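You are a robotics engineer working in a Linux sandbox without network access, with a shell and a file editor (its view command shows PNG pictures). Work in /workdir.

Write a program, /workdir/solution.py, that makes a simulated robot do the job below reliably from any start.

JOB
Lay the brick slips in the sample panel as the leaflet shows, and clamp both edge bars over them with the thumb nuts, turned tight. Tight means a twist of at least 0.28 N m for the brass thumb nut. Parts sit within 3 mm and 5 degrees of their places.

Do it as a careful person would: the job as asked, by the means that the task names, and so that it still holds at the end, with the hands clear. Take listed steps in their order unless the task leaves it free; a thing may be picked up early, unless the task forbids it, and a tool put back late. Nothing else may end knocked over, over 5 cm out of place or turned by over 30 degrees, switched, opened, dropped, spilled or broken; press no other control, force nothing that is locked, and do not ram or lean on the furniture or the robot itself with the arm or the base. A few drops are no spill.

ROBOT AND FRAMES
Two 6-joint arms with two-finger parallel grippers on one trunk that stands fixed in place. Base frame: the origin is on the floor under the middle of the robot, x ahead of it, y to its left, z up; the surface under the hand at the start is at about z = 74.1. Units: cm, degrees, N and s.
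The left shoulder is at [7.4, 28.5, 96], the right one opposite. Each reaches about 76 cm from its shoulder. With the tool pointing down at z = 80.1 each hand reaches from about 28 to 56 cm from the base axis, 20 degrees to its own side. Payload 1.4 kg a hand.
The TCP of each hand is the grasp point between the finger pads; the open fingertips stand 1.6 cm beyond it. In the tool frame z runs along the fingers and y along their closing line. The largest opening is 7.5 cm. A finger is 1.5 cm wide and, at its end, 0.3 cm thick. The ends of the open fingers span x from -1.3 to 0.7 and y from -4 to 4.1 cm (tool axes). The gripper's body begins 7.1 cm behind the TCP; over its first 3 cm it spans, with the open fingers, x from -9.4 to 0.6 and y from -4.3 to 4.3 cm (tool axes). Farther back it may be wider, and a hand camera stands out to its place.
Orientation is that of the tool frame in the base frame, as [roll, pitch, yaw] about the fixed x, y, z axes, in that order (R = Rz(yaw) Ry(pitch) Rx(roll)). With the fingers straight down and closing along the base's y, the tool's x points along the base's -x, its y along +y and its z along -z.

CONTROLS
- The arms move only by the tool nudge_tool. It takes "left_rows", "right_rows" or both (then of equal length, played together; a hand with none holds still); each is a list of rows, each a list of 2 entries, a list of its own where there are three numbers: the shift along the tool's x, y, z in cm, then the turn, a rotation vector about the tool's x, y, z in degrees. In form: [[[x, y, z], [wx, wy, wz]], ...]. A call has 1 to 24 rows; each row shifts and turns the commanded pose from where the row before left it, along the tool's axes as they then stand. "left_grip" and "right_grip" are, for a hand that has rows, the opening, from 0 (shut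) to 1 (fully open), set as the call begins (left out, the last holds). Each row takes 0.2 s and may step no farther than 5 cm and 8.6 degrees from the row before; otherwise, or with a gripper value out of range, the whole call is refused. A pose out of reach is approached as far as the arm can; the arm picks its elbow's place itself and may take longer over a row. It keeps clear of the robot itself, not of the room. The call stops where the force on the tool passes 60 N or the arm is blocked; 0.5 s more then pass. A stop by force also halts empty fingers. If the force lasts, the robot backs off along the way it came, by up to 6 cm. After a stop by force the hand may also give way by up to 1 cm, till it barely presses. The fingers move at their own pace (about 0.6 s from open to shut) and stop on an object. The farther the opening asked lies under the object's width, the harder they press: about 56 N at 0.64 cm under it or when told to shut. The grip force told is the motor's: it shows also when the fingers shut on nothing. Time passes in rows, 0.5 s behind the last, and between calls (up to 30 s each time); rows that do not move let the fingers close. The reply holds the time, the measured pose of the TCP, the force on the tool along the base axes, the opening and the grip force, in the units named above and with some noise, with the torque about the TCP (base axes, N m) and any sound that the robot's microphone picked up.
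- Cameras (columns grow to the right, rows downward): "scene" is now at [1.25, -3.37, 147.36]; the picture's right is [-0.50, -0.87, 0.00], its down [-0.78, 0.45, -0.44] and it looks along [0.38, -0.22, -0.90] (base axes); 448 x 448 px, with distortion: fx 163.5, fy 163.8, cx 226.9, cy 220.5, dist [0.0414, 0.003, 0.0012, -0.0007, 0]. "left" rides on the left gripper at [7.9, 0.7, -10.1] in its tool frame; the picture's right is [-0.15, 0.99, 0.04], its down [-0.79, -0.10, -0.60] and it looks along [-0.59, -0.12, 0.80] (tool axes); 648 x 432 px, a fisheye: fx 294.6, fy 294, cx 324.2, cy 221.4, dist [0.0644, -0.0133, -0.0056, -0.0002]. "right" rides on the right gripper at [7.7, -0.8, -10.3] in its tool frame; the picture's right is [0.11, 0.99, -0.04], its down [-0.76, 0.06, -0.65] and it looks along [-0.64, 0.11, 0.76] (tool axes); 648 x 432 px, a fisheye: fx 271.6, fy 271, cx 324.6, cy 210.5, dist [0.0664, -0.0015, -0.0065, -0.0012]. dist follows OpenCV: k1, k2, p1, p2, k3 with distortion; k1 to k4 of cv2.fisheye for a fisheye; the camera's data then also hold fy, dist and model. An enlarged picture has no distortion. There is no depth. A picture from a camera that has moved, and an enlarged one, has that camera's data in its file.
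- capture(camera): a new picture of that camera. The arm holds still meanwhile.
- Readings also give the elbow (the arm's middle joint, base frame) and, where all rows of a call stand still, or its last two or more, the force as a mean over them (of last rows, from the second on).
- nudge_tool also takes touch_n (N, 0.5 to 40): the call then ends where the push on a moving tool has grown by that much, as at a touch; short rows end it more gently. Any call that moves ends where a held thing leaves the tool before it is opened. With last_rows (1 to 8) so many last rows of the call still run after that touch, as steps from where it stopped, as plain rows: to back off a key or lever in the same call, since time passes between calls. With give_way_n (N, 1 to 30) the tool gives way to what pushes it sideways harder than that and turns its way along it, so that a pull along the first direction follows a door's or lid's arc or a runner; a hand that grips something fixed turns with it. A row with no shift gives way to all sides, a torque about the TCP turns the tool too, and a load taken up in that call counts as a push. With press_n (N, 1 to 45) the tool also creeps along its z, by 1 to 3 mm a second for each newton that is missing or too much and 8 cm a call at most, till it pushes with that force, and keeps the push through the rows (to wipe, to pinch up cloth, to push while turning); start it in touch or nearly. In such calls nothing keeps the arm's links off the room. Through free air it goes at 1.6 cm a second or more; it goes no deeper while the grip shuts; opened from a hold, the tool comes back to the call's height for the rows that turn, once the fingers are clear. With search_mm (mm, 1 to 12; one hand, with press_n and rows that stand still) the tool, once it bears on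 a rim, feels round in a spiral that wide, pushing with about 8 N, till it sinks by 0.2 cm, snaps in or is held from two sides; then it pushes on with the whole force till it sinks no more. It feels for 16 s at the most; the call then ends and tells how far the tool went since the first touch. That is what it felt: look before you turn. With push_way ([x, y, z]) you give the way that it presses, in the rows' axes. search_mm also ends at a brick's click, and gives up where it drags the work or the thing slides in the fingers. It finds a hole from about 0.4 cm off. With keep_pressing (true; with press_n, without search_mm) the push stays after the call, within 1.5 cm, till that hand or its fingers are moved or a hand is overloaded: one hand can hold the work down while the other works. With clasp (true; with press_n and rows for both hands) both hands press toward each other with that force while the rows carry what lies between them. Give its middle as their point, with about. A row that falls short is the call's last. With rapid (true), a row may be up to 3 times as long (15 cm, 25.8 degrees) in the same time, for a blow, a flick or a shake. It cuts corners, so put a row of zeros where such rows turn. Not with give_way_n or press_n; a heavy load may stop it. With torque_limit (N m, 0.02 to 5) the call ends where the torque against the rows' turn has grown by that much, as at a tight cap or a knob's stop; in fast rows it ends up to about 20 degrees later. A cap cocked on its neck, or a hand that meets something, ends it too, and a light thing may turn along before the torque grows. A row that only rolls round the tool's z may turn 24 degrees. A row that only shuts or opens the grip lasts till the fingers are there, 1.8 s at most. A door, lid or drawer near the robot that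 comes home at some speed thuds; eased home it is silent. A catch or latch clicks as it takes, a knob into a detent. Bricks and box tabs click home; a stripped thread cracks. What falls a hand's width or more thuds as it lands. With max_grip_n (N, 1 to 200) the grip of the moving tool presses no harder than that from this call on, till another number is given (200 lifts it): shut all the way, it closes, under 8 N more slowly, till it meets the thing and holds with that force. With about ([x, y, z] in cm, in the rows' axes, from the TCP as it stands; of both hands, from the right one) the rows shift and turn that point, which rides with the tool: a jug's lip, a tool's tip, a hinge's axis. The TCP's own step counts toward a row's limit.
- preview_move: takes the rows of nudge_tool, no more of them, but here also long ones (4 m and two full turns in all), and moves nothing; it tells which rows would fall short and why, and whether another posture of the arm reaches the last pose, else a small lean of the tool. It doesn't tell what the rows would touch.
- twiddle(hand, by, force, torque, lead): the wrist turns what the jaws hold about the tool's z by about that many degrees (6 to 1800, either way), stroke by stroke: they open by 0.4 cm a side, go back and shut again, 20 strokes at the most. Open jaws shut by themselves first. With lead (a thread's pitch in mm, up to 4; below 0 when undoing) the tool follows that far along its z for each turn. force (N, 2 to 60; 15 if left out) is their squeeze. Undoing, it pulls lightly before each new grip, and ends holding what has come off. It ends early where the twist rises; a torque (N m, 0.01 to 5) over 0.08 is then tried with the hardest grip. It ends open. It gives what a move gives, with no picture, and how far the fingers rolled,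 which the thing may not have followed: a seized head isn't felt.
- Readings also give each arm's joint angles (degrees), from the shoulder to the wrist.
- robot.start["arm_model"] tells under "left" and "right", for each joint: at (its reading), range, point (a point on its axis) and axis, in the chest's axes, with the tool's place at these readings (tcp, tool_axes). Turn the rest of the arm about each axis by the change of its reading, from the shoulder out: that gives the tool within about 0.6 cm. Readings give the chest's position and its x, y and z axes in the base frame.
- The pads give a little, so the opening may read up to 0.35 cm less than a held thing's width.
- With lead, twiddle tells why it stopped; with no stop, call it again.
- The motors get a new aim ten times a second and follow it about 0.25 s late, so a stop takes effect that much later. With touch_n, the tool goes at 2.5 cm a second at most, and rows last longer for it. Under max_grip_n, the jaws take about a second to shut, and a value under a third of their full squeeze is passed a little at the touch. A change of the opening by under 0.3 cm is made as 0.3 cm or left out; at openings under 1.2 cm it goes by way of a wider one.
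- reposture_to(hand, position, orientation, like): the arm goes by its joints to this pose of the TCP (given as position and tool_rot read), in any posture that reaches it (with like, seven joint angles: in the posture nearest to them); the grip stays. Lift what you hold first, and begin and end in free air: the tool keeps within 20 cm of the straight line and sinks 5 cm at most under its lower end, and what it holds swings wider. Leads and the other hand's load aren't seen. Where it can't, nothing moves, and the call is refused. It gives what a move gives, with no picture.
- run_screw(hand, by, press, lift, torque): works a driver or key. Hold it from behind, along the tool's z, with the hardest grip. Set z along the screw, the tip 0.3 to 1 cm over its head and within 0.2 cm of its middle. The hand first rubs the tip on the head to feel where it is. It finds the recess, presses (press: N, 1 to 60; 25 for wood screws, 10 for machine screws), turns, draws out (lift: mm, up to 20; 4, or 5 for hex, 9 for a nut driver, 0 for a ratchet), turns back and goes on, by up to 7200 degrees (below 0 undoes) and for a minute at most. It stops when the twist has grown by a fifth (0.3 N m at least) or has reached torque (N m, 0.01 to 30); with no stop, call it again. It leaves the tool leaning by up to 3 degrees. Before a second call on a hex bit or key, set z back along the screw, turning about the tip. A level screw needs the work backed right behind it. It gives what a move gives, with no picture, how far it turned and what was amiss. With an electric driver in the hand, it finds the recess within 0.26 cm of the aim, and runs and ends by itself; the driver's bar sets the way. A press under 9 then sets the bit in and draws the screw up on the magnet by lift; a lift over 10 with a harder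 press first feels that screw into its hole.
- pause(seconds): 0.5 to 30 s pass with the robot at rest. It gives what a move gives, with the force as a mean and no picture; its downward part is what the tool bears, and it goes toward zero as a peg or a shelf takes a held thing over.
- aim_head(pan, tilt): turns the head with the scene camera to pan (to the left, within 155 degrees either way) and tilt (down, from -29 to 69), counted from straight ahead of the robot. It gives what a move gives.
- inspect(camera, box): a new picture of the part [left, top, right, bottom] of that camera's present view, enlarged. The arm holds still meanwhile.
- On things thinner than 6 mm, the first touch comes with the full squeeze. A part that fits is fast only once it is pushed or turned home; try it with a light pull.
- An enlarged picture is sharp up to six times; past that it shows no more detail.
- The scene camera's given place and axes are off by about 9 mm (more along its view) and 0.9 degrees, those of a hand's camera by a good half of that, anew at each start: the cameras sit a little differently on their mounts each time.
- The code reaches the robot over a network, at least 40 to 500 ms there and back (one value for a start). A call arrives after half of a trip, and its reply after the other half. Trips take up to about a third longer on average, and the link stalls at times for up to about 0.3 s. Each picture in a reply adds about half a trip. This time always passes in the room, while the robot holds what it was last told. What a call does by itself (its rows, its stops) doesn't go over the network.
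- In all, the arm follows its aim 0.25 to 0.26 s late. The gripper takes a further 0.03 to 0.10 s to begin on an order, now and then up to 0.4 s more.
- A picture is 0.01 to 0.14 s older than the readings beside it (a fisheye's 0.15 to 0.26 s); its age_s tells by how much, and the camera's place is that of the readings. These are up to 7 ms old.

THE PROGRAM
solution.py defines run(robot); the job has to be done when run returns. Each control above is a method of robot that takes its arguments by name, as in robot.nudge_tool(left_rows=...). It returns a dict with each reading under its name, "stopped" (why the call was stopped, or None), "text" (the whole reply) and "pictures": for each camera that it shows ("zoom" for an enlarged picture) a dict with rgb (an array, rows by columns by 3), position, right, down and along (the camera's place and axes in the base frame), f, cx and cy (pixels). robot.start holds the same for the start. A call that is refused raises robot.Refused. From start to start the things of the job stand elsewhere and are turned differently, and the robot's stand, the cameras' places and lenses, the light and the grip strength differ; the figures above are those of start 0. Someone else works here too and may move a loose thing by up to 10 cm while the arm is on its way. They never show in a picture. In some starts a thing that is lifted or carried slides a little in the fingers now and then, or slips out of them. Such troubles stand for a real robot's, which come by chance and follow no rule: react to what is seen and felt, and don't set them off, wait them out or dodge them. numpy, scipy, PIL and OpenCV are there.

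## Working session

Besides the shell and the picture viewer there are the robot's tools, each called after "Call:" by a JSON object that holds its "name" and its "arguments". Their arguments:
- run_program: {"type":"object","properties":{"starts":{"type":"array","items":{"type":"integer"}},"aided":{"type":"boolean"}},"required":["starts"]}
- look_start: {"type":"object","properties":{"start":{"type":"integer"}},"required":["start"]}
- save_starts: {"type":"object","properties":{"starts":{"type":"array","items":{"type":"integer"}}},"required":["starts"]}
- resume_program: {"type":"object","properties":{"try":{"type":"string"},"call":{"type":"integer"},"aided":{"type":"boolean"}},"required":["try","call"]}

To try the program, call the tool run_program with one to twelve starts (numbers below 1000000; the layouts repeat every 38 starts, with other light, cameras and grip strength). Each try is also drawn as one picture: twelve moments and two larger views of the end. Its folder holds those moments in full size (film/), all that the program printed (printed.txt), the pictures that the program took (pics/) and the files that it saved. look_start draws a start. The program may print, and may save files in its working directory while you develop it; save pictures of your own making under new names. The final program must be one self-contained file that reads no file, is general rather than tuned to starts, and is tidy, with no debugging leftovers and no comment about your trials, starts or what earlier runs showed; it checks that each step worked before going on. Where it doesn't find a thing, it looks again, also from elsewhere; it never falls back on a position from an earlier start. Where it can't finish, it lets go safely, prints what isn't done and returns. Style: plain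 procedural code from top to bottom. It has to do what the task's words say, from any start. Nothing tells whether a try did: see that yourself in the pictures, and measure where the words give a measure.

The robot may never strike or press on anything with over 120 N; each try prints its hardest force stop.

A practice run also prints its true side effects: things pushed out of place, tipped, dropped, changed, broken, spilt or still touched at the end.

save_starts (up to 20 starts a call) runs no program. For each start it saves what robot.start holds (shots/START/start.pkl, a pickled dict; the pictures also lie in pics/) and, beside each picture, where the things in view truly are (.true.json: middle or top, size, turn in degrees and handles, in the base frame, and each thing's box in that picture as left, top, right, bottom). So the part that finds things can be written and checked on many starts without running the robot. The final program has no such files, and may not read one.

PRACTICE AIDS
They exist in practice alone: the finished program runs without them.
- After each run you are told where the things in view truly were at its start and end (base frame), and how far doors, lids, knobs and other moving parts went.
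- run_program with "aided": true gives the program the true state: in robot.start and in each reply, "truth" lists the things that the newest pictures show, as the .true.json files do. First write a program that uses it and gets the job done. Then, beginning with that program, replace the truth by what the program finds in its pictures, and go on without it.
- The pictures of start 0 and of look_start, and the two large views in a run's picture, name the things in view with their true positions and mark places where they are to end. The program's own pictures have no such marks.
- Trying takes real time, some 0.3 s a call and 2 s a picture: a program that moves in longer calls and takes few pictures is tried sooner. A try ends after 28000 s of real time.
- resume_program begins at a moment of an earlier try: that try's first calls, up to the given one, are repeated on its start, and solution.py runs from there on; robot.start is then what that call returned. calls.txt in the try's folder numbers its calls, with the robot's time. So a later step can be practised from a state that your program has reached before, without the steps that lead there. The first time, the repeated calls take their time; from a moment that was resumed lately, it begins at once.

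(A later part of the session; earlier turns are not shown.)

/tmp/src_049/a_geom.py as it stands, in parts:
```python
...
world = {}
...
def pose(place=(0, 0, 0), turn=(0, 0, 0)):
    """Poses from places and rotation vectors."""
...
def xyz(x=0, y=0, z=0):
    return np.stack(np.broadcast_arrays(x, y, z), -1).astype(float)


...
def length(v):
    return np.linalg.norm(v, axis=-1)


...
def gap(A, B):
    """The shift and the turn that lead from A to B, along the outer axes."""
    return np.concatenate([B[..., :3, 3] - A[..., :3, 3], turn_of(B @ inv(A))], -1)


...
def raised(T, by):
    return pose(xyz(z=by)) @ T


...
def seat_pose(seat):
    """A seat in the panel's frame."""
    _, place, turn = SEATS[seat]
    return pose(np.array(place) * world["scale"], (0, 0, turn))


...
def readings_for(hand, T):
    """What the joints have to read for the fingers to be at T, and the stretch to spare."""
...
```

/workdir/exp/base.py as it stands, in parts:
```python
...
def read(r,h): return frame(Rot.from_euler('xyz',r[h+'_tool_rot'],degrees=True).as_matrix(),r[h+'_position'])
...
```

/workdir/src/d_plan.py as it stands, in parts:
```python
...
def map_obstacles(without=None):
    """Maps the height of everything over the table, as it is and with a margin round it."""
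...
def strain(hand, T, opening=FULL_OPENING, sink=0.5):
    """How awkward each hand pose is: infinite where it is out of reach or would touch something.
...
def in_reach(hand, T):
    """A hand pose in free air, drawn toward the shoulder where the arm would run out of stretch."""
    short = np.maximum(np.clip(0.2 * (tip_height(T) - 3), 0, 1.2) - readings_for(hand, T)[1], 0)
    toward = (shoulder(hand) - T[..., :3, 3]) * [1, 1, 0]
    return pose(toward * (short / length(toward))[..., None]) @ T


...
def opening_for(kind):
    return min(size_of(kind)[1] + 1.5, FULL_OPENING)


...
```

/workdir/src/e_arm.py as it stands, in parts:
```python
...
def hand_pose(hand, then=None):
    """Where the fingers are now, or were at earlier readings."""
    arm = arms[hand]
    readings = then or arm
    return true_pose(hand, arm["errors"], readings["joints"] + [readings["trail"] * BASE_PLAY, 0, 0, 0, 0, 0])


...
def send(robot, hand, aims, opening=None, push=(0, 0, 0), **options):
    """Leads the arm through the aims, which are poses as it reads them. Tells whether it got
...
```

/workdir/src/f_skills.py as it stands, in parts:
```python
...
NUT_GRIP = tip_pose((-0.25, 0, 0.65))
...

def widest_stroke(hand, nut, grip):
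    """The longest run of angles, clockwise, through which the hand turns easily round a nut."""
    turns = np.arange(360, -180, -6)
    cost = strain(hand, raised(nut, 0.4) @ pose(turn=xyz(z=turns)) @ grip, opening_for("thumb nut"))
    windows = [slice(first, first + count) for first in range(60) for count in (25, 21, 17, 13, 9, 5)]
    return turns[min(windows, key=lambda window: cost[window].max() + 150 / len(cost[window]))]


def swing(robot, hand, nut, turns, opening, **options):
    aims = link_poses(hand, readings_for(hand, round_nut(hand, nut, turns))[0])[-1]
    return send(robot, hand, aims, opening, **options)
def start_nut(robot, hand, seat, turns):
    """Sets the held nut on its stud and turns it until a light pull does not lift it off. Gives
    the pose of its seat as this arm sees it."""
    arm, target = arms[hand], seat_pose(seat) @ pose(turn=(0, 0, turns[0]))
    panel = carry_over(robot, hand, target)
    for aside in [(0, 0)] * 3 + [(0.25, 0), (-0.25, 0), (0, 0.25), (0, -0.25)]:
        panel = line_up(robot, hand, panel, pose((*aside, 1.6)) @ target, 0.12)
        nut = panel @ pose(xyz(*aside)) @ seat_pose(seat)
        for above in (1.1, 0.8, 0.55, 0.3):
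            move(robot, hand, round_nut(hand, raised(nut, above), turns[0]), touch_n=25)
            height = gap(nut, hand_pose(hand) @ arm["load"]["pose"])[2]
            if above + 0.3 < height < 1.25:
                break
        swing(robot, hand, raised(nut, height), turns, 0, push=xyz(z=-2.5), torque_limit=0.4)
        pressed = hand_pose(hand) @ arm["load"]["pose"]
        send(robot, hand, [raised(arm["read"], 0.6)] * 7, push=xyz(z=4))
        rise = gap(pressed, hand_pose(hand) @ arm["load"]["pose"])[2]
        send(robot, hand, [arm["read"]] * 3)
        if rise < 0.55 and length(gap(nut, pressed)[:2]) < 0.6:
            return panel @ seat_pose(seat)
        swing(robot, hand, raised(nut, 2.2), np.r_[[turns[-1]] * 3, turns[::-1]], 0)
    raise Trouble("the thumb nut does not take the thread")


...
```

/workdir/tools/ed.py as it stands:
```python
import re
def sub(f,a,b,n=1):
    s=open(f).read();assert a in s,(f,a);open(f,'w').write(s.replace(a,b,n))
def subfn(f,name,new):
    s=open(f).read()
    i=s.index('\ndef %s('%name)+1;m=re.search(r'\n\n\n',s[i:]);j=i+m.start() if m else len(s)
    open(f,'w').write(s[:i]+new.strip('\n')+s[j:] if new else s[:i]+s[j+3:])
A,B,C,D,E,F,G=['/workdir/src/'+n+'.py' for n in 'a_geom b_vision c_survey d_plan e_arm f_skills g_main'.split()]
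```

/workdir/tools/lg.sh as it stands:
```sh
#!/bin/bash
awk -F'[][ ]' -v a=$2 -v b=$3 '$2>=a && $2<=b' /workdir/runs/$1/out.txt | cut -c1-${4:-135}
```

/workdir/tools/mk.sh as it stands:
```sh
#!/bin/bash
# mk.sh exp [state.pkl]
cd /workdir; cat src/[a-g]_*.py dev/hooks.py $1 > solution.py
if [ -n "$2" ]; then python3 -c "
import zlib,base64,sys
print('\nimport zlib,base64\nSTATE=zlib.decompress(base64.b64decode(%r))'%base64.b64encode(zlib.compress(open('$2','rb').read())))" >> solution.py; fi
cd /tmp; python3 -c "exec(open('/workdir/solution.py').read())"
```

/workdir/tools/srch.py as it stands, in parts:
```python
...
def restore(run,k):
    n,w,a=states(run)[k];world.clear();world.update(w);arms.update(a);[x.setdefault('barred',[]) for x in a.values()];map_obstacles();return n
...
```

```bash
cd /workdir && for f in $(grep STARTED runs/0{48,49,51}*/out.txt | awk '$6>=26{print $1}' | cut -d: -f1 | uniq); do echo == $f; awk '/PICKED.*thumb/{buf=""} /lined|swing|travel/{buf=buf "\n" $0} /STARTED/{if($6>=26)print buf "\n" $0}' $f | cut -c1-125; done
```

```text
== runs/048_start11/out.txt

[562 t1023]   travel right 2 [ 50.14 -35.35  82.04] [  -0.   45.   75.   64.   90. -106.]
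[568 t1027]   lined 4 [-0.05 -0.   -0.06 -0.13  0.03 -0.34] true [-0.02  0.12 -1.53  0.  ]
[574 t1038]   swing True 2 48 [-0.6   0.11  0.07  0.35  1.38  0.68] Tz 0.07 2.46 [10.3, -1.9, 3.9]
[578 t1048]   swing True 2 192 [-0.09 -0.01 -1.43  0.09  0.88 -0.04] Tz -0.07 2.47 [5.3, -0.9, -4.5]
[580 t1049]   lined 2 [ 0.07  0.03  0.35  0.18 -0.3  -0.08] true [-0.02  0.12 -1.53  0.  ]
[586 t1060]   swing True 2 48 [-0.56  0.1  -0.02  0.26  1.55  0.74] Tz 0.08 2.46 [6.6, -1.8, 3.4]
[590 t1070]   swing True 2 192 [-0.07  0.03 -0.42 -0.19  0.54  0.08] Tz -0.04 2.47 [5.7, 0.2, -1.2]
[592 t1071]   lined 2 [-0.08  0.07  0.03 -0.41  0.87  0.13] true [-0.02  0.12 -1.53  0.  ]
[598 t1083]   swing True 2 48 [-0.51  0.05  0.06  0.35  1.49  0.42] Tz 0.06 2.46 [6.3, -1.5, 3.3]
[600 t1086] STARTED right 11 40 192 48 true [-0.02  0.12  0.07  0.  ]
== runs/048_start3/out.txt

[446 t818]   travel right 1 [ 36.83 -37.49  83.75] [ -5.  20. 117.  42.  91. -64.]
[450 t821]   lined 2 [0.06 0.07 0.29 0.19 0.11 0.12] true [0.31 0.03 0.71 2.  ]
[456 t833]   swing True 2 12 [ 0.07 -0.03  0.06 -0.38  0.5   0.27] Tz 0.07 2.51 [3.9, -0.9, 0.7]
[460 t844]   swing True 2 156 [ 0.12 -0.26  0.13 -0.38  0.56  0.02] Tz -0.04 2.51 [4.0, -1.1, -1.5]
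[467 t850]   lined 7 [-0.02 -0.08  0.02 -0.11  0.28 -0.08] true [ 0.23 -0.17  0.41  1.  ]
[473 t862]   swing True 2 12 [ 0.16 -0.29 -0.01 -0.91  0.12  0.52] Tz 0.07 2.5 [5.0, -2.0, -0.4]
[475 t865] STARTED right 11 30 156 12 true [0.   0.11 0.71 0.  ]
== runs/049_start15/out.txt

[581 t994]   travel left 1 [39.78 -1.21 83.38] [ 35.  47.  72.  63.  91. 111.]
[590 t1001]   lined 5 [ 0.01  0.03 -0.29 -0.14  0.25  0.22] true [ 0.03  0.07 -1.42  0.  ]
[594 t1010]   swing True 2 12 [ 0.33 -0.02 -0.76 -0.55 -0.28  0.4 ] Tz 0.04 2.34 [8.6, -8.3, 0.1]
[598 t1021]   swing True 2 156 [ 0.04  0.29 -0.53  0.37  0.36  0.43] Tz -0.06 2.34 [1.3, -1.2, -1.5]
[600 t1022]   lined 2 [-0.07 -0.06  0.09  0.   -0.02  0.16] true [ 0.03  0.07 -1.42  0.  ]
[606 t1033]   swing True 2 12 [-0.63  0.35 -0.1   1.25  1.02  0.83] Tz 0.04 2.34 [-7.7, 4.4, 0.5]
[610 t1043]   swing True 2 156 [-0.05  0.3  -0.78  0.33  0.52  0.28] Tz 0.0 2.34 [-2.3, 1.6, -2.3]
[612 t1044]   lined 2 [-0.03  0.07  0.22 -0.53  0.24  0.37] true [ 0.03  0.07 -1.42  0.  ]
[618 t1055]   swing True 2 12 [-0.52  0.29  0.02  1.08  0.9   0.83] Tz 0.04 2.34 [2.2, -3.7, 3.3]
[622 t1066]   swing True 2 156 [ 0.13  0.18 -0.89  0.03  0.18  0.57] Tz -0.03 2.34 [4.3, -2.6, -1.9]
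[629 t1071]   lined 7 [-0.04  0.05 -0.03  0.14  0.16 -0.17] true [-0.22  0.07 -1.42  0.  ]
[635 t1082]   swing True 2 12 [-0.83  0.61  0.06  1.75  1.37  0.97] Tz 0.04 2.34 [0.8, -3.0, 2.7]
[639 t1092]   swing True 2 156 [ 0.11  0.32 -0.47  0.22  0.52  0.52] Tz -0.07 2.34 [7.6, -6.1, -2.5]
[641 t1093]   lined 2 [-0.08  0.06 -0.09 -0.1   0.26 -0.15] true [ 0.26 -0.03 -1.42  0.  ]
[647 t1104]   swing True 2 12 [-0.31  0.07  0.01 -0.16  0.34  0.69] Tz 0.05 2.34 [0.1, -0.3, 4.0]
[649 t1108] STARTED left 10 69 156 12 true [ 0.01 -0.03  0.18  0.  ]
== runs/049_start21/out.txt

[601 t1041]   travel left 2 [43.13 14.8  84.67] [16. 34. 91. 53. 91. 82.]
[605 t1044]   lined 2 [-0.01  0.01  0.23  0.11 -0.14  0.4 ] true [-0.07 -0.14  0.24  1.  ]
[611 t1055]   swing True 2 12 [-0.16 -0.08  0.1  -0.33  0.53  0.05] Tz 0.06 2.44 [3.9, -3.4, 3.1]
[615 t1066]   swing True 2 156 [-0.33 -0.11 -0.41  0.13  0.52 -0.58] Tz -0.04 2.44 [-0.7, -0.4, -0.9]
[617 t1067]   lined 2 [ 0.04 -0.07 -0.03  0.12  0.09 -0.16] true [ 0.03 -0.24 -0.06  7.  ]
[623 t1078]   swing True 2 12 [-0.02 -0.02  0.06 -0.2   0.15 -0.12] Tz 0.05 2.42 [4.7, -2.3, 3.5]
[627 t1088]   swing True 2 156 [-0.11 -0.2  -0.41  0.15  0.51 -0.44] Tz -0.08 2.42 [5.1, -1.6, -1.2]
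[632 t1092]   lined 5 [-0.05 -0.05  0.02  0.07  0.13  0.05] true [-0.17 -0.15 -0.06  5.  ]
[638 t1103]   swing True 2 12 [-0.05  0.12  0.11 -0.08  0.48 -0.02] Tz 0.08 2.44 [4.9, -2.9, 2.2]
[642 t1114]   swing True 2 156 [-0.24 -0.05 -0.29 -0.08  0.46 -0.43] Tz -0.06 2.44 [8.4, -2.5, -2.1]
[651 t1121]   lined 9 [-0.02 -0.06  0.12 -0.07  0.18 -0.48] true [-0.12 -0.14 -0.06  5.  ]
[657 t1132]   swing True 2 12 [-0.03  0.23  0.01  0.54  0.12  0.21] Tz 0.08 2.42 [4.2, -1.6, 2.8]
[659 t1136] STARTED left 10 60 156 12 true [ 0.03 -0.14  0.64  0.  ]
== runs/051_start25/out.txt

[630 t1226]   travel left 4 [46.23  2.48 82.72] [ 38.  66.  37.  80.  90. -42.]
[647 t1244]   lined 14 [-0.33 -0.55 -0.13  0.2  -0.16  0.11] true [-0.21 -0.89 -0.03  1.  ]
[651 t1252]   swing True 1 -60 [ 0.41  0.08 -0.31 -0.11 -0.71  0.15] Tz 0.0 2.58 [5.9, -5.2, 3.2]
[654 t1260]   swing True 1 12 [-0.71  0.43 -1.21  0.73  1.07 -0.37] Tz -0.06 2.58 [3.1, -2.4, -0.8]
[672 t1280]   lined 18 [-0.53 -0.71 -0.24 -0.34  0.2  -0.43] true [-0.5  -1.01 -0.13  2.  ]
[676 t1288]   swing True 1 -60 [ 0.44  0.11 -0.39  0.19 -0.75  0.26] Tz 0.03 2.58 [2.6, -2.4, 1.6]
[678 t1291] STARTED left 10 52 12 -60 true [-0.45 -0.11  0.87  3.  ]

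[705 t1350]   travel left 1 [46.22  2.61 83.18] [ 38.  64.  37.  80.  91. -42.]
[724 t1371]   lined 18 [-0.63 -0.95 -0.22 -0.1   0.31 -0.19] true [-0.59 -1.21  0.07  1.  ]
[728 t1377]   swing False 1 -60 [-0.2   0.26 -0.29  1.26 -1.27 67.62] Tz -0.01 2.58 [-4.2, 4.4, 1.2]
[730 t1381] STARTED left 10 26 12 -60 true [ 0.15 -0.17  0.67  0.  ]
== runs/051_start30/out.txt

[529 t860]   travel right 1 [ 38.03 -35.64  83.52] [ -2.  21. 114.  43.  91. -69.]
[542 t871]   lined 10 [ 0.02  0.02 -0.01  0.1   0.12 -0.13] true [ 0.1  -0.06  0.27  1.  ]
[548 t881]   swing True 2 12 [ 0.38 -0.01  0.02  0.   -0.81 -0.14] Tz 0.04 2.28 [2.1, 0.5, 0.8]
[552 t891]   swing True 2 156 [-0.1  -0.11 -0.24 -0.3   0.18 -0.1 ] Tz -0.06 2.31 [3.0, -0.1, -2.3]
[554 t892]   lined 2 [-0.05 -0.02  0.2  -0.13 -0.13  0.14] true [0.11 0.04 0.47 9.  ]
[560 t903]   swing True 2 12 [ 0.63 -0.08  0.02 -0.45 -1.15 -0.37] Tz 0.02 2.31 [6.6, -1.2, 1.4]
[564 t913]   swing True 2 156 [-0.02 -0.1  -0.23 -0.33  0.42 -0.06] Tz -0.06 2.31 [-0.3, -0.2, -0.2]
[566 t914]   lined 2 [-0.   -0.    0.07 -0.03 -0.18  0.07] true [0.11 0.04 0.37 8.  ]
[572 t924]   swing True 2 12 [ 0.73 -0.08 -0.02 -0.25 -1.13 -0.24] Tz 0.04 2.31 [4.0, -1.1, 3.3]
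[576 t934]   swing True 2 156 [ 0.04 -0.18 -0.21 -0.33  0.19 -0.33] Tz -0.03 2.31 [2.1, -1.6, -0.9]
[581 t937]   lined 5 [-0.05 -0.03  0.   -0.1  -0.15 -0.06] true [ 0.05 -0.07  0.27  8.  ]
[587 t948]   swing True 2 12 [ 0.38  0.18 -0.03 -0.22 -0.56 -0.05] Tz 0.02 2.31 [6.3, -1.5, 2.3]
[591 t958]   swing True 2 156 [ 0.04 -0.01 -0.31 -0.18  0.32 -0.45] Tz -0.05 2.31 [3.0, 0.3, -1.4]
[598 t963]   lined 7 [-0.05  0.03  0.03 -0.01 -0.11  0.28] true [0.06 0.06 0.27 7.  ]
[604 t976]   swing True 2 12 [ 0.11 -0.34 -0.05 -1.24 -0.01 -0.  ] Tz 0.05 2.31 [-0.8, 1.1, 2.2]
[606 t979] STARTED right 11 78 156 12 true [0.01 0.05 0.57 0.  ]
```

```bash
cd /workdir && cat > exp/peek.py <<'EOF'

def run(robot):
    s=robot.start
    print('\n'.join(l for l in s['text'].split('\n') if l.startswith('left') and 'elbow' not in l)[:700], s['stopped'])
    print([(t['centre'],t['tilt']) for t in s.get('truth') or [] if t['name'] in('brass thumb nut','sample panel')])
EOF
tools/mk.sh exp/peek.py
```

```text
(no output)
```

Call:
{"name": "resume_program", "arguments": {"try": "051_start25", "call": 676, "aided": true}}

```text
start 25: the program ran to its end; ended at 1288 s after 0 calls; force stops 0; side effects: bp nut0 is still touched; picture: runs/052_start25/film.png
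truly, at the start (base frame, cm): sample panel middle [44.7, -20.5, 76.5], turned -93.0 degrees; yellow brick slip middle [38.3, 26.3, 74.9], turned 87.0 degrees; yellow brick slip middle [35.9, -50.3, 74.9], turned 3.0 degrees; red brick slip middle [40.6, 10.3, 74.9], turned -1.0 degrees; red brick slip middle [38.6, -62.7, 74.9], turned 1.0 degrees; brown half slip middle [67.2, 7.6, 74.9], turned 138.0 degrees; brown half slip middle [50.6, 27.6, 74.9], turned 114.0 degrees; brown half slip middle [63.7, -54.5, 74.9], turned -90.0 degrees; brown half slip middle [53.3, -53.2, 74.9], turned -169.0 degrees; edge bar middle [30.1, -5.1, 74.6], turned -2.0 degrees; edge bar middle [28.6, -32.7, 74.6], turned -4.0 degrees; brass thumb nut middle [61.9, -7.6, 74.9], turned 124.0 degrees; brass thumb nut middle [59.3, -26.2, 74.9], turned 140.0 degrees
truly, at the end (base frame, cm): sample panel middle [44.8, -20.5, 76.5], turned -93.0 degrees; yellow brick slip middle [45.3, -9.8, 76.2], turned 87.0 degrees; yellow brick slip middle [44.2, -31.4, 76.2], turned 87.0 degrees; red brick slip middle [37.7, -20.3, 76.2], turned 88.0 degrees; red brick slip middle [51.8, -20.9, 76.2], turned 87.0 degrees; brown half slip middle [52.7, -4.7, 76.2], turned 87.0 degrees; brown half slip middle [38.4, -4.1, 76.2], turned 87.0 degrees; brown half slip middle [36.9, -36.5, 76.2], turned -93.0 degrees; brown half slip middle [51.1, -37.0, 76.2], turned 87.0 degrees; edge bar middle [43.8, -43.0, 77.5], turned -93.0 degrees; edge bar middle [45.7, 2.0, 77.5], turned -92.0 degrees; brass thumb nut middle [46.1, 2.2, 79.6], turned -75.0 degrees; brass thumb nut middle [43.8, -43.0, 78.8], turned -83.0 degrees; leaflet middle [75.1, -21.9, 88.0], turned -93.0 degrees; fence nut middle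 [50.3, 42.0, 74.9], turned -127.0 degrees; handle knob middle [63.0, 43.4, 76.8], turned -125.0 degrees
left_position: [46.1, 2.53, 80.55]
left_tool_rot: [-176.9, -1.6, 28.0]
left_force: [2.5, -2.8, 2.1]
left_wrist_torque: [-0.08, 0.04, 0.05]
left_opening: 2.58
left_gripper_force: 57.5
left_joint angles: [40.1, 54.4, 0.0, 65.4, 62.5, 92.7, -111.7]
left joints allow a turn about the tool's z of: [0.0, -90.0] None
[([44.8, -20.5, 76.5], 0), ([46.1, 2.2, 79.6], 2), ([43.8, -43.0, 78.8], 0)]
```

Call:
{"name": "resume_program", "arguments": {"try": "051_start25", "call": 677, "aided": true}}

```text
start 25: the program ran to its end; ended at 1290 s after 0 calls; force stops 0; side effects: bp nut0 is still touched; picture: runs/053_start25/film.png
truly, at the start (base frame, cm): sample panel middle [44.7, -20.5, 76.5], turned -93.0 degrees; yellow brick slip middle [38.3, 26.3, 74.9], turned 87.0 degrees; yellow brick slip middle [35.9, -50.3, 74.9], turned 3.0 degrees; red brick slip middle [40.6, 10.3, 74.9], turned -1.0 degrees; red brick slip middle [38.6, -62.7, 74.9], turned 1.0 degrees; brown half slip middle [67.2, 7.6, 74.9], turned 138.0 degrees; brown half slip middle [50.6, 27.6, 74.9], turned 114.0 degrees; brown half slip middle [63.7, -54.5, 74.9], turned -90.0 degrees; brown half slip middle [53.3, -53.2, 74.9], turned -169.0 degrees; edge bar middle [30.1, -5.1, 74.6], turned -2.0 degrees; edge bar middle [28.6, -32.7, 74.6], turned -4.0 degrees; brass thumb nut middle [61.9, -7.6, 74.9], turned 124.0 degrees; brass thumb nut middle [59.3, -26.2, 74.9], turned 140.0 degrees
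truly, at the end (base frame, cm): sample panel middle [44.8, -20.5, 76.5], turned -93.0 degrees; yellow brick slip middle [45.3, -9.8, 76.2], turned 87.0 degrees; yellow brick slip middle [44.2, -31.4, 76.2], turned 87.0 degrees; red brick slip middle [37.7, -20.3, 76.2], turned 88.0 degrees; red brick slip middle [51.8, -20.9, 76.2], turned 87.0 degrees; brown half slip middle [52.7, -4.7, 76.2], turned 87.0 degrees; brown half slip middle [38.4, -4.1, 76.2], turned 87.0 degrees; brown half slip middle [36.9, -36.5, 76.2], turned -93.0 degrees; brown half slip middle [51.1, -37.0, 76.2], turned 87.0 degrees; edge bar middle [43.8, -43.0, 77.5], turned -93.0 degrees; edge bar middle [45.7, 2.0, 77.5], turned -92.0 degrees; brass thumb nut middle [46.1, 2.3, 80.1], turned -75.0 degrees; brass thumb nut middle [43.8, -43.0, 78.8], turned -83.0 degrees; leaflet middle [75.1, -21.9, 88.0], turned -93.0 degrees; handle knob middle [63.0, 43.4, 76.8], turned -125.0 degrees
left_position: [46.3, 2.78, 81.08]
left_tool_rot: [-176.9, -2.4, 28.1]
left_force: [3.1, -3.7, -2.2]
left_mean force: [3.52, -3.56, -2.06]
left_wrist_torque: [-0.06, 0.03, -0.01]
left_opening: 2.58
left_gripper_force: 58.1
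left_joint angles: [40.0, 53.7, 0.0, 65.5, 62.8, 93.4, -111.8]
left joints allow a turn about the tool's z of: [0.0, -80.0] None
[([44.8, -20.5, 76.5], 0), ([46.1, 2.3, 80.1], 3), ([43.8, -43.0, 78.8], 0)]
```

```bash
cd /workdir && tools/lg.sh 049_start19 750 772 150 | grep -v "fit#"; grep -h -i "rise\|LIFT" runs/04[3-7]*/out.txt runs/04[3-7]*/printed.txt | head -20
```

```text
[750 t1397] NUTSEEN 0 [ 43.95 -41.59   3.46] 0.0 #343 0.81 0.00 0.00 [([61.4, -23.3, 75.2], 90), ([44.3, -39.5, 78.2], 0)]
[751 t1399]   move [ 0.05  0.03 -0.01 -0.14 -0.02  0.11] lead [ 0.14 -0.11  0.29] [3.2, -1.6, -1.8]
[751 t1399]   settle True 1 [ 0.05  0.03  0.51 -0.14 -0.02  0.11]
[752 t1400]   move [-0.14 -0.05 -0.27  0.11  0.56 -0.12] lead [-0.01 -0.17  0.  ] [0.0, -0.4, 2.0]
[753 t1401]   move [ 0.07 -0.08  0.06  0.06 -0.03 -0.17] lead [ 0.09 -0.13  0.08] [-2.6, 0.3, 1.8]
[753 t1401]   settle True 1 [ 0.07 -0.08  0.06  0.06 -0.03 -0.17]
[755 t1405]   move [-0.03  0.09  3.43  0.18 -0.22  0.03] lead [ 0.07 -0.12  3.59] [-3.5, 2.6, -18.9]
[756 t1405] PICKED right thumb nut 8 vs plan [ 0.   -0.1   0.28 -0.07 -0.12 -0.2 ] open 2.37 2.4722807017543857
[759 t1414]   move [ 1.03  0.82  0.82  2.98 -2.5  -0.81] lead [1.03 0.83 0.82] [11.0, 10.0, -20.1]
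[760 t1415]   move [ 1.14  0.79  0.21  2.27 -2.34 -0.23] lead [1.74 1.39 0.81] [10.6, 8.7, -19.0]
[761 t1416]   move [ 1.27  0.88  0.93  2.45 -2.6  -0.21] lead [1.87 1.48 1.54] [-0.1, -3.2, -21.5]
[761 t1416]   settle False 3 [ 1.27  0.88  0.93  2.45 -2.6  -0.21]
[761 t1416] TROUBLE in travel the arm did not arrive
[761 t1416] TROUBLE in start_nut the arm did not arrive
[761 t1416] TROUBLE in screw_on the arm did not arrive
[761 t1416] TROUBLE in seat_one the arm did not arrive
[762 t1418]   move [ 0.84 -0.21  0.64  0.77 -1.36 -0.13] lead [1.45 0.41 1.26] [3.4, 1.2, -21.0]
[763 t1418]   move [ 0.38 -0.15  0.26  0.33 -0.43  0.22] lead [0.99 0.26 0.87] [-2.8, -5.0, -20.2]
[765 t1424]   move [-0.27  0.37  0.06  0.52  0.42  0.24] lead [-0.26  0.34  0.07] [-0.9, -7.5, -11.7]
[765 t1424]   settle True 1 [-0.27  0.37  0.06  0.52  0.42  0.24]
[765 t1424]   travel right 2 [29.    2.9  79.68] [ 61.  48.  77.  51.  92. -25.]
[767 t1425]   move [-0.25  0.39 -2.3   0.43  0.36  0.25] lead [-0.51  0.73 -2.24] [-3.9, -9.8, -5.1]
[768 t1427]   move [-0.21  0.37 -3.93  0.53  0.36  0.24] lead [-0.72  0.96 -4.53] [-1.5, -9.1, 3.8]
[770 t1431]   move [ 0.02 -0.55 -3.06 -1.76  2.33 -0.32] lead [-0.6  -1.   -3.74] [-0.3, -2.2, -2.4]
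[770 t1431] SETDOWN right 7 [29.  3.]
[772 t1442]   travel right 2 [  1.49 -55.61  97.6 ] [-102.    3.  102.   72.   92.    2.]
[24 t848] NUTTEST (0.7, 0) height 0.86 rise 0.87 [-0.12  0.66  0.88] [ 0.34 -0.53  1.5   3.  ]
[38 t870] NUTTEST (0, -0.5) height 0.76 rise 0.82 [ 0.11 -0.41  0.83] [ 0.84 -0.47  1.6   7.  ]
[54 t894] NUTTEST (-0.35, 0) height 1.49 rise 0.81 [-0.48  0.03  0.95] [ 0.18 -0.85  1.7   6.  ]
[67 t915] NUTTEST (0, 0) height 0.95 rise 1.06 [-0.2   0.36  0.89] [-0.04 -0.68  2.    3.  ]
[78 t938] NUTTEST (0, 0) height 1.02 rise 0.14 [0.04 0.11 1.02] [0.07 0.04 0.8  0.  ]
```

```bash
cd /workdir && cat > /tmp/e5.py <<'EOF'
exec(open('/workdir/tools/ed.py').read())
sub(F,'''        send(robot, hand, [raised(arm["read"], 0.6)] * 7, push=xyz(z=4))
        rise = gap(pressed, hand_pose(hand) @ arm["load"]["pose"])[2]
        send(robot, hand, [arm["read"]] * 3)
        if rise < 0.55 and length(gap(nut, pressed)[:2]) < 0.6:
''','''        send(robot, hand, [raised(arm["read"], 0.6)] * 8, push=xyz(z=6.5))
        rise = gap(pressed, hand_pose(hand) @ arm["load"]["pose"])[2]
        send(robot, hand, [arm["read"]] * 4)
        if rise < 0.6 and length(gap(nut, pressed)[:2]) < 0.85:
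''')
subfn(F,'widest_stroke','''
def widest_stroke(hand, nut, grip):
    """The longest run of angles, clockwise, through which the hand turns easily round a nut.
    Where it begins, the hand also has to get well above the stud."""
    turns = np.arange(360, -180, -6)
    low, high = (strain(hand, raised(nut, above) @ pose(turn=xyz(z=turns)) @ grip, opening_for("thumb nut")) for above in (0.4, 3))
    windows = [slice(first, first + count) for first in range(60) for count in (25, 21, 17, 13, 9, 5)]
    costs = [low[window].max() + min(high[window.start], 9) + 150 / len(low[window]) for window in windows]
    return turns[windows[np.argmin(costs)]]
''')
EOF
python3 /tmp/e5.py; cat > /tmp/q.py <<'EOF'
exec(open('/workdir/tools/srch.py').read())
import re
for r in sorted(glob.glob('/workdir/runs/04[89]*')+glob.glob('/workdir/runs/051*')):
    r=r.split('/')[-1];restore(r,-1);out=[]
    for l in open(f'/workdir/runs/{r}/out.txt'):
        if 'STARTED' in l:
            w=l.split();h,seat=w[3],int(w[4]);world['seated']={s:seat_pose(s) for s in range(10)};world['parts']=[];map_obstacles()
            nut=world['panel']@seat_pose(seat);t=widest_stroke(h,nut,NUT_GRIP)
            T=[raised(nut,a)@pose(turn=xyz(z=x))@NUT_GRIP for x,a in ((t[0],1.6),(t[-1],0.8))]
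            out.append('%s old %s..%s new %d..%d j6 %d spare %.1f %.1f short %.2f'%(h[0],w[6],w[7],t[0],t[-1],readings_for(h,T[0])[0][5],readings_for(h,T[0])[1],readings_for(h,T[1])[1],length(gap(T[0],in_reach(h,T[0]))[:3])))
    print(r[4:],' | '.join(dict.fromkeys(out)))
EOF
python3 /tmp/q.py
```

```text
start0 r old 150..6 new 150..6 j6 -79 spare 14.7 12.9 short 0.00 | r old 222..78 new 216..72 j6 -84 spare 10.4 8.1 short 0.00
start1 r old 156..12 new 156..12 j6 -80 spare 12.3 10.8 short 0.00 | l old 144..0 new 138..-6 j6 81 spare 10.1 7.7 short 0.00
start10 r old 156..12 new 156..12 j6 -70 spare 18.3 17.4 short 0.00 | l old 168..24 new 150..6 j6 91 spare 5.6 2.4 short 0.00
start11 l old 168..24 new 150..6 j6 86 spare 7.0 4.2 short 0.00 | r old 192..48 new 180..36 j6 -94 spare 6.6 3.4 short 0.00
start17 l old 126..-18 new 126..-18 j6 73 spare 14.8 14.2 short 0.00 | r old 156..12 new 156..12 j6 -70 spare 16.6 15.7 short 0.00
start3 r old 156..12 new 156..12 j6 -63 spare 20.2 20.0 short 0.00 | l old 150..6 new 144..0 j6 77 spare 11.1 9.5 short 0.00
start4 r old 138..-6 new 132..-12 j6 -71 spare 15.6 14.6 short 0.00 | r old 210..66 new 210..66 j6 -73 spare 14.9 13.7 short 0.00
start5 r old 150..6 new 150..6 j6 -71 spare 19.3 19.1 short 0.00 | l old 150..6 new 144..0 j6 82 spare 8.8 7.0 short 0.00
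start14 l old 132..-12 new 132..-12 j6 76 spare 13.2 12.4 short 0.00 | r old 162..18 new 162..18 j6 -70 spare 14.1 13.3 short 0.00
start15 r old 168..24 new 156..12 j6 -87 spare 7.3 4.7 short 0.00 | l old 156..12 new 138..-6 j6 93 spare 5.4 1.8 short 0.00
start18 r old 156..12 new 156..12 j6 -73 spare 15.4 14.1 short 0.00 | l old 150..6 new 144..0 j6 82 spare 8.5 6.8 short 0.00
start19 r old 156..12 new 198..54 j6 -38 spare 8.4 11.7 short 0.00
start20 r old 144..0 new 150..6 j6 -72 spare 18.4 17.5 short 0.00 | r old 228..84 new 222..78 j6 -83 spare 9.9 7.6 short 0.00
start21 r old 180..36 new 180..36 j6 -73 spare 15.9 14.3 short 0.00 | l old 156..12 new 156..12 j6 81 spare 12.3 10.7 short 0.00
start22 l old 180..36 new 156..12 j6 94 spare 6.0 3.0 short 0.00 | r old 180..36 new 174..30 j6 -90 spare 7.7 4.9 short 0.00
start23 r old 150..6 new 150..6 j6 -73 spare 17.1 17.1 short 0.00 | r old 252..108 new 234..90 j6 -95 spare 4.4 1.7 short 0.00
start24 r old 150..6 new 150..6 j6 -78 spare 14.6 13.2 short 0.00 | r old 228..84 new 216..72 j6 -80 spare 8.9 7.2 short 0.00
start19 r old 156..12 new 156..12 j6 -74 spare 13.3 11.8 short 0.00 | l old 156..12 new 144..0 j6 91 spare 5.9 2.9 short 0.00
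start25 r old 156..12 new 156..12 j6 -72 spare 12.6 11.3 short 0.00 | l old 12..-60 new 174..102 j6 112 spare 4.7 0.3 short 0.00
start27 r old 150..6 new 150..6 j6 -71 spare 17.1 15.8 short 0.00 | l old 150..6 new 144..0 j6 86 spare 8.3 5.8 short 0.00
start28 r old 144..0 new 144..0 j6 -78 spare 13.0 11.5 short 0.00 | l old 132..-12 new 126..-18 j6 80 spare 9.0 6.8 short 0.00
start29 r old 180..36 new 174..30 j6 -81 spare 10.7 8.8 short 0.00 | l old 174..30 new 156..12 j6 89 spare 6.0 2.9 short 0.00
start30 r old 156..12 new 156..12 j6 -70 spare 18.9 18.4 short 0.00 | r old 246..102 new 228..84 j6 -84 spare 6.7 4.3 short 0.00
start31 r old 162..18 new 162..18 j6 -73 spare 14.2 13.1 short 0.00 | l old 156..12 new 156..12 j6 90 spare 9.3 6.2 short 0.00
start35 r old 156..12 new 156..12 j6 -74 spare 13.7 12.8 short 0.00 | l old 168..24 new 150..6 j6 89 spare 6.0 3.5 short 0.00
start36 l old 12..-60 new 162..66 j6 103 spare 5.1 0.2 short 0.00 | r old 162..18 new 162..18 j6 -78 spare 11.7 11.0 short 0.00
start37 r old 168..24 new 168..24 j6 -76 spare 19.0 17.4 short 0.00 | l old 144..0 new 144..0 j6 86 spare 10.6 8.6 short 0.00
```

```bash
cd /workdir && ls && cat tools/mk.sh && wc -l src/*.py && cat exp/u.py
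```

```text
dev
exp
layouts.txt
pics
runs
shots
solution.py
src
start0
tools
#!/bin/bash
# mk.sh exp [state.pkl]
cd /workdir; cat src/[a-g]_*.py dev/hooks.py $1 > solution.py
if [ -n "$2" ]; then python3 -c "
import zlib,base64,sys
print('\nimport zlib,base64\nSTATE=zlib.decompress(base64.b64decode(%r))'%base64.b64encode(zlib.compress(open('$2','rb').read())))" >> solution.py; fi
cd /tmp; python3 -c "exec(open('/workdir/solution.py').read())"
  230 src/a_geom.py
  285 src/b_vision.py
  265 src/c_survey.py
  336 src/d_plan.py
  173 src/e_arm.py
  369 src/f_skills.py
  225 src/g_main.py
 1883 total

_run=run
def run(robot): _run(Spy(robot))
```

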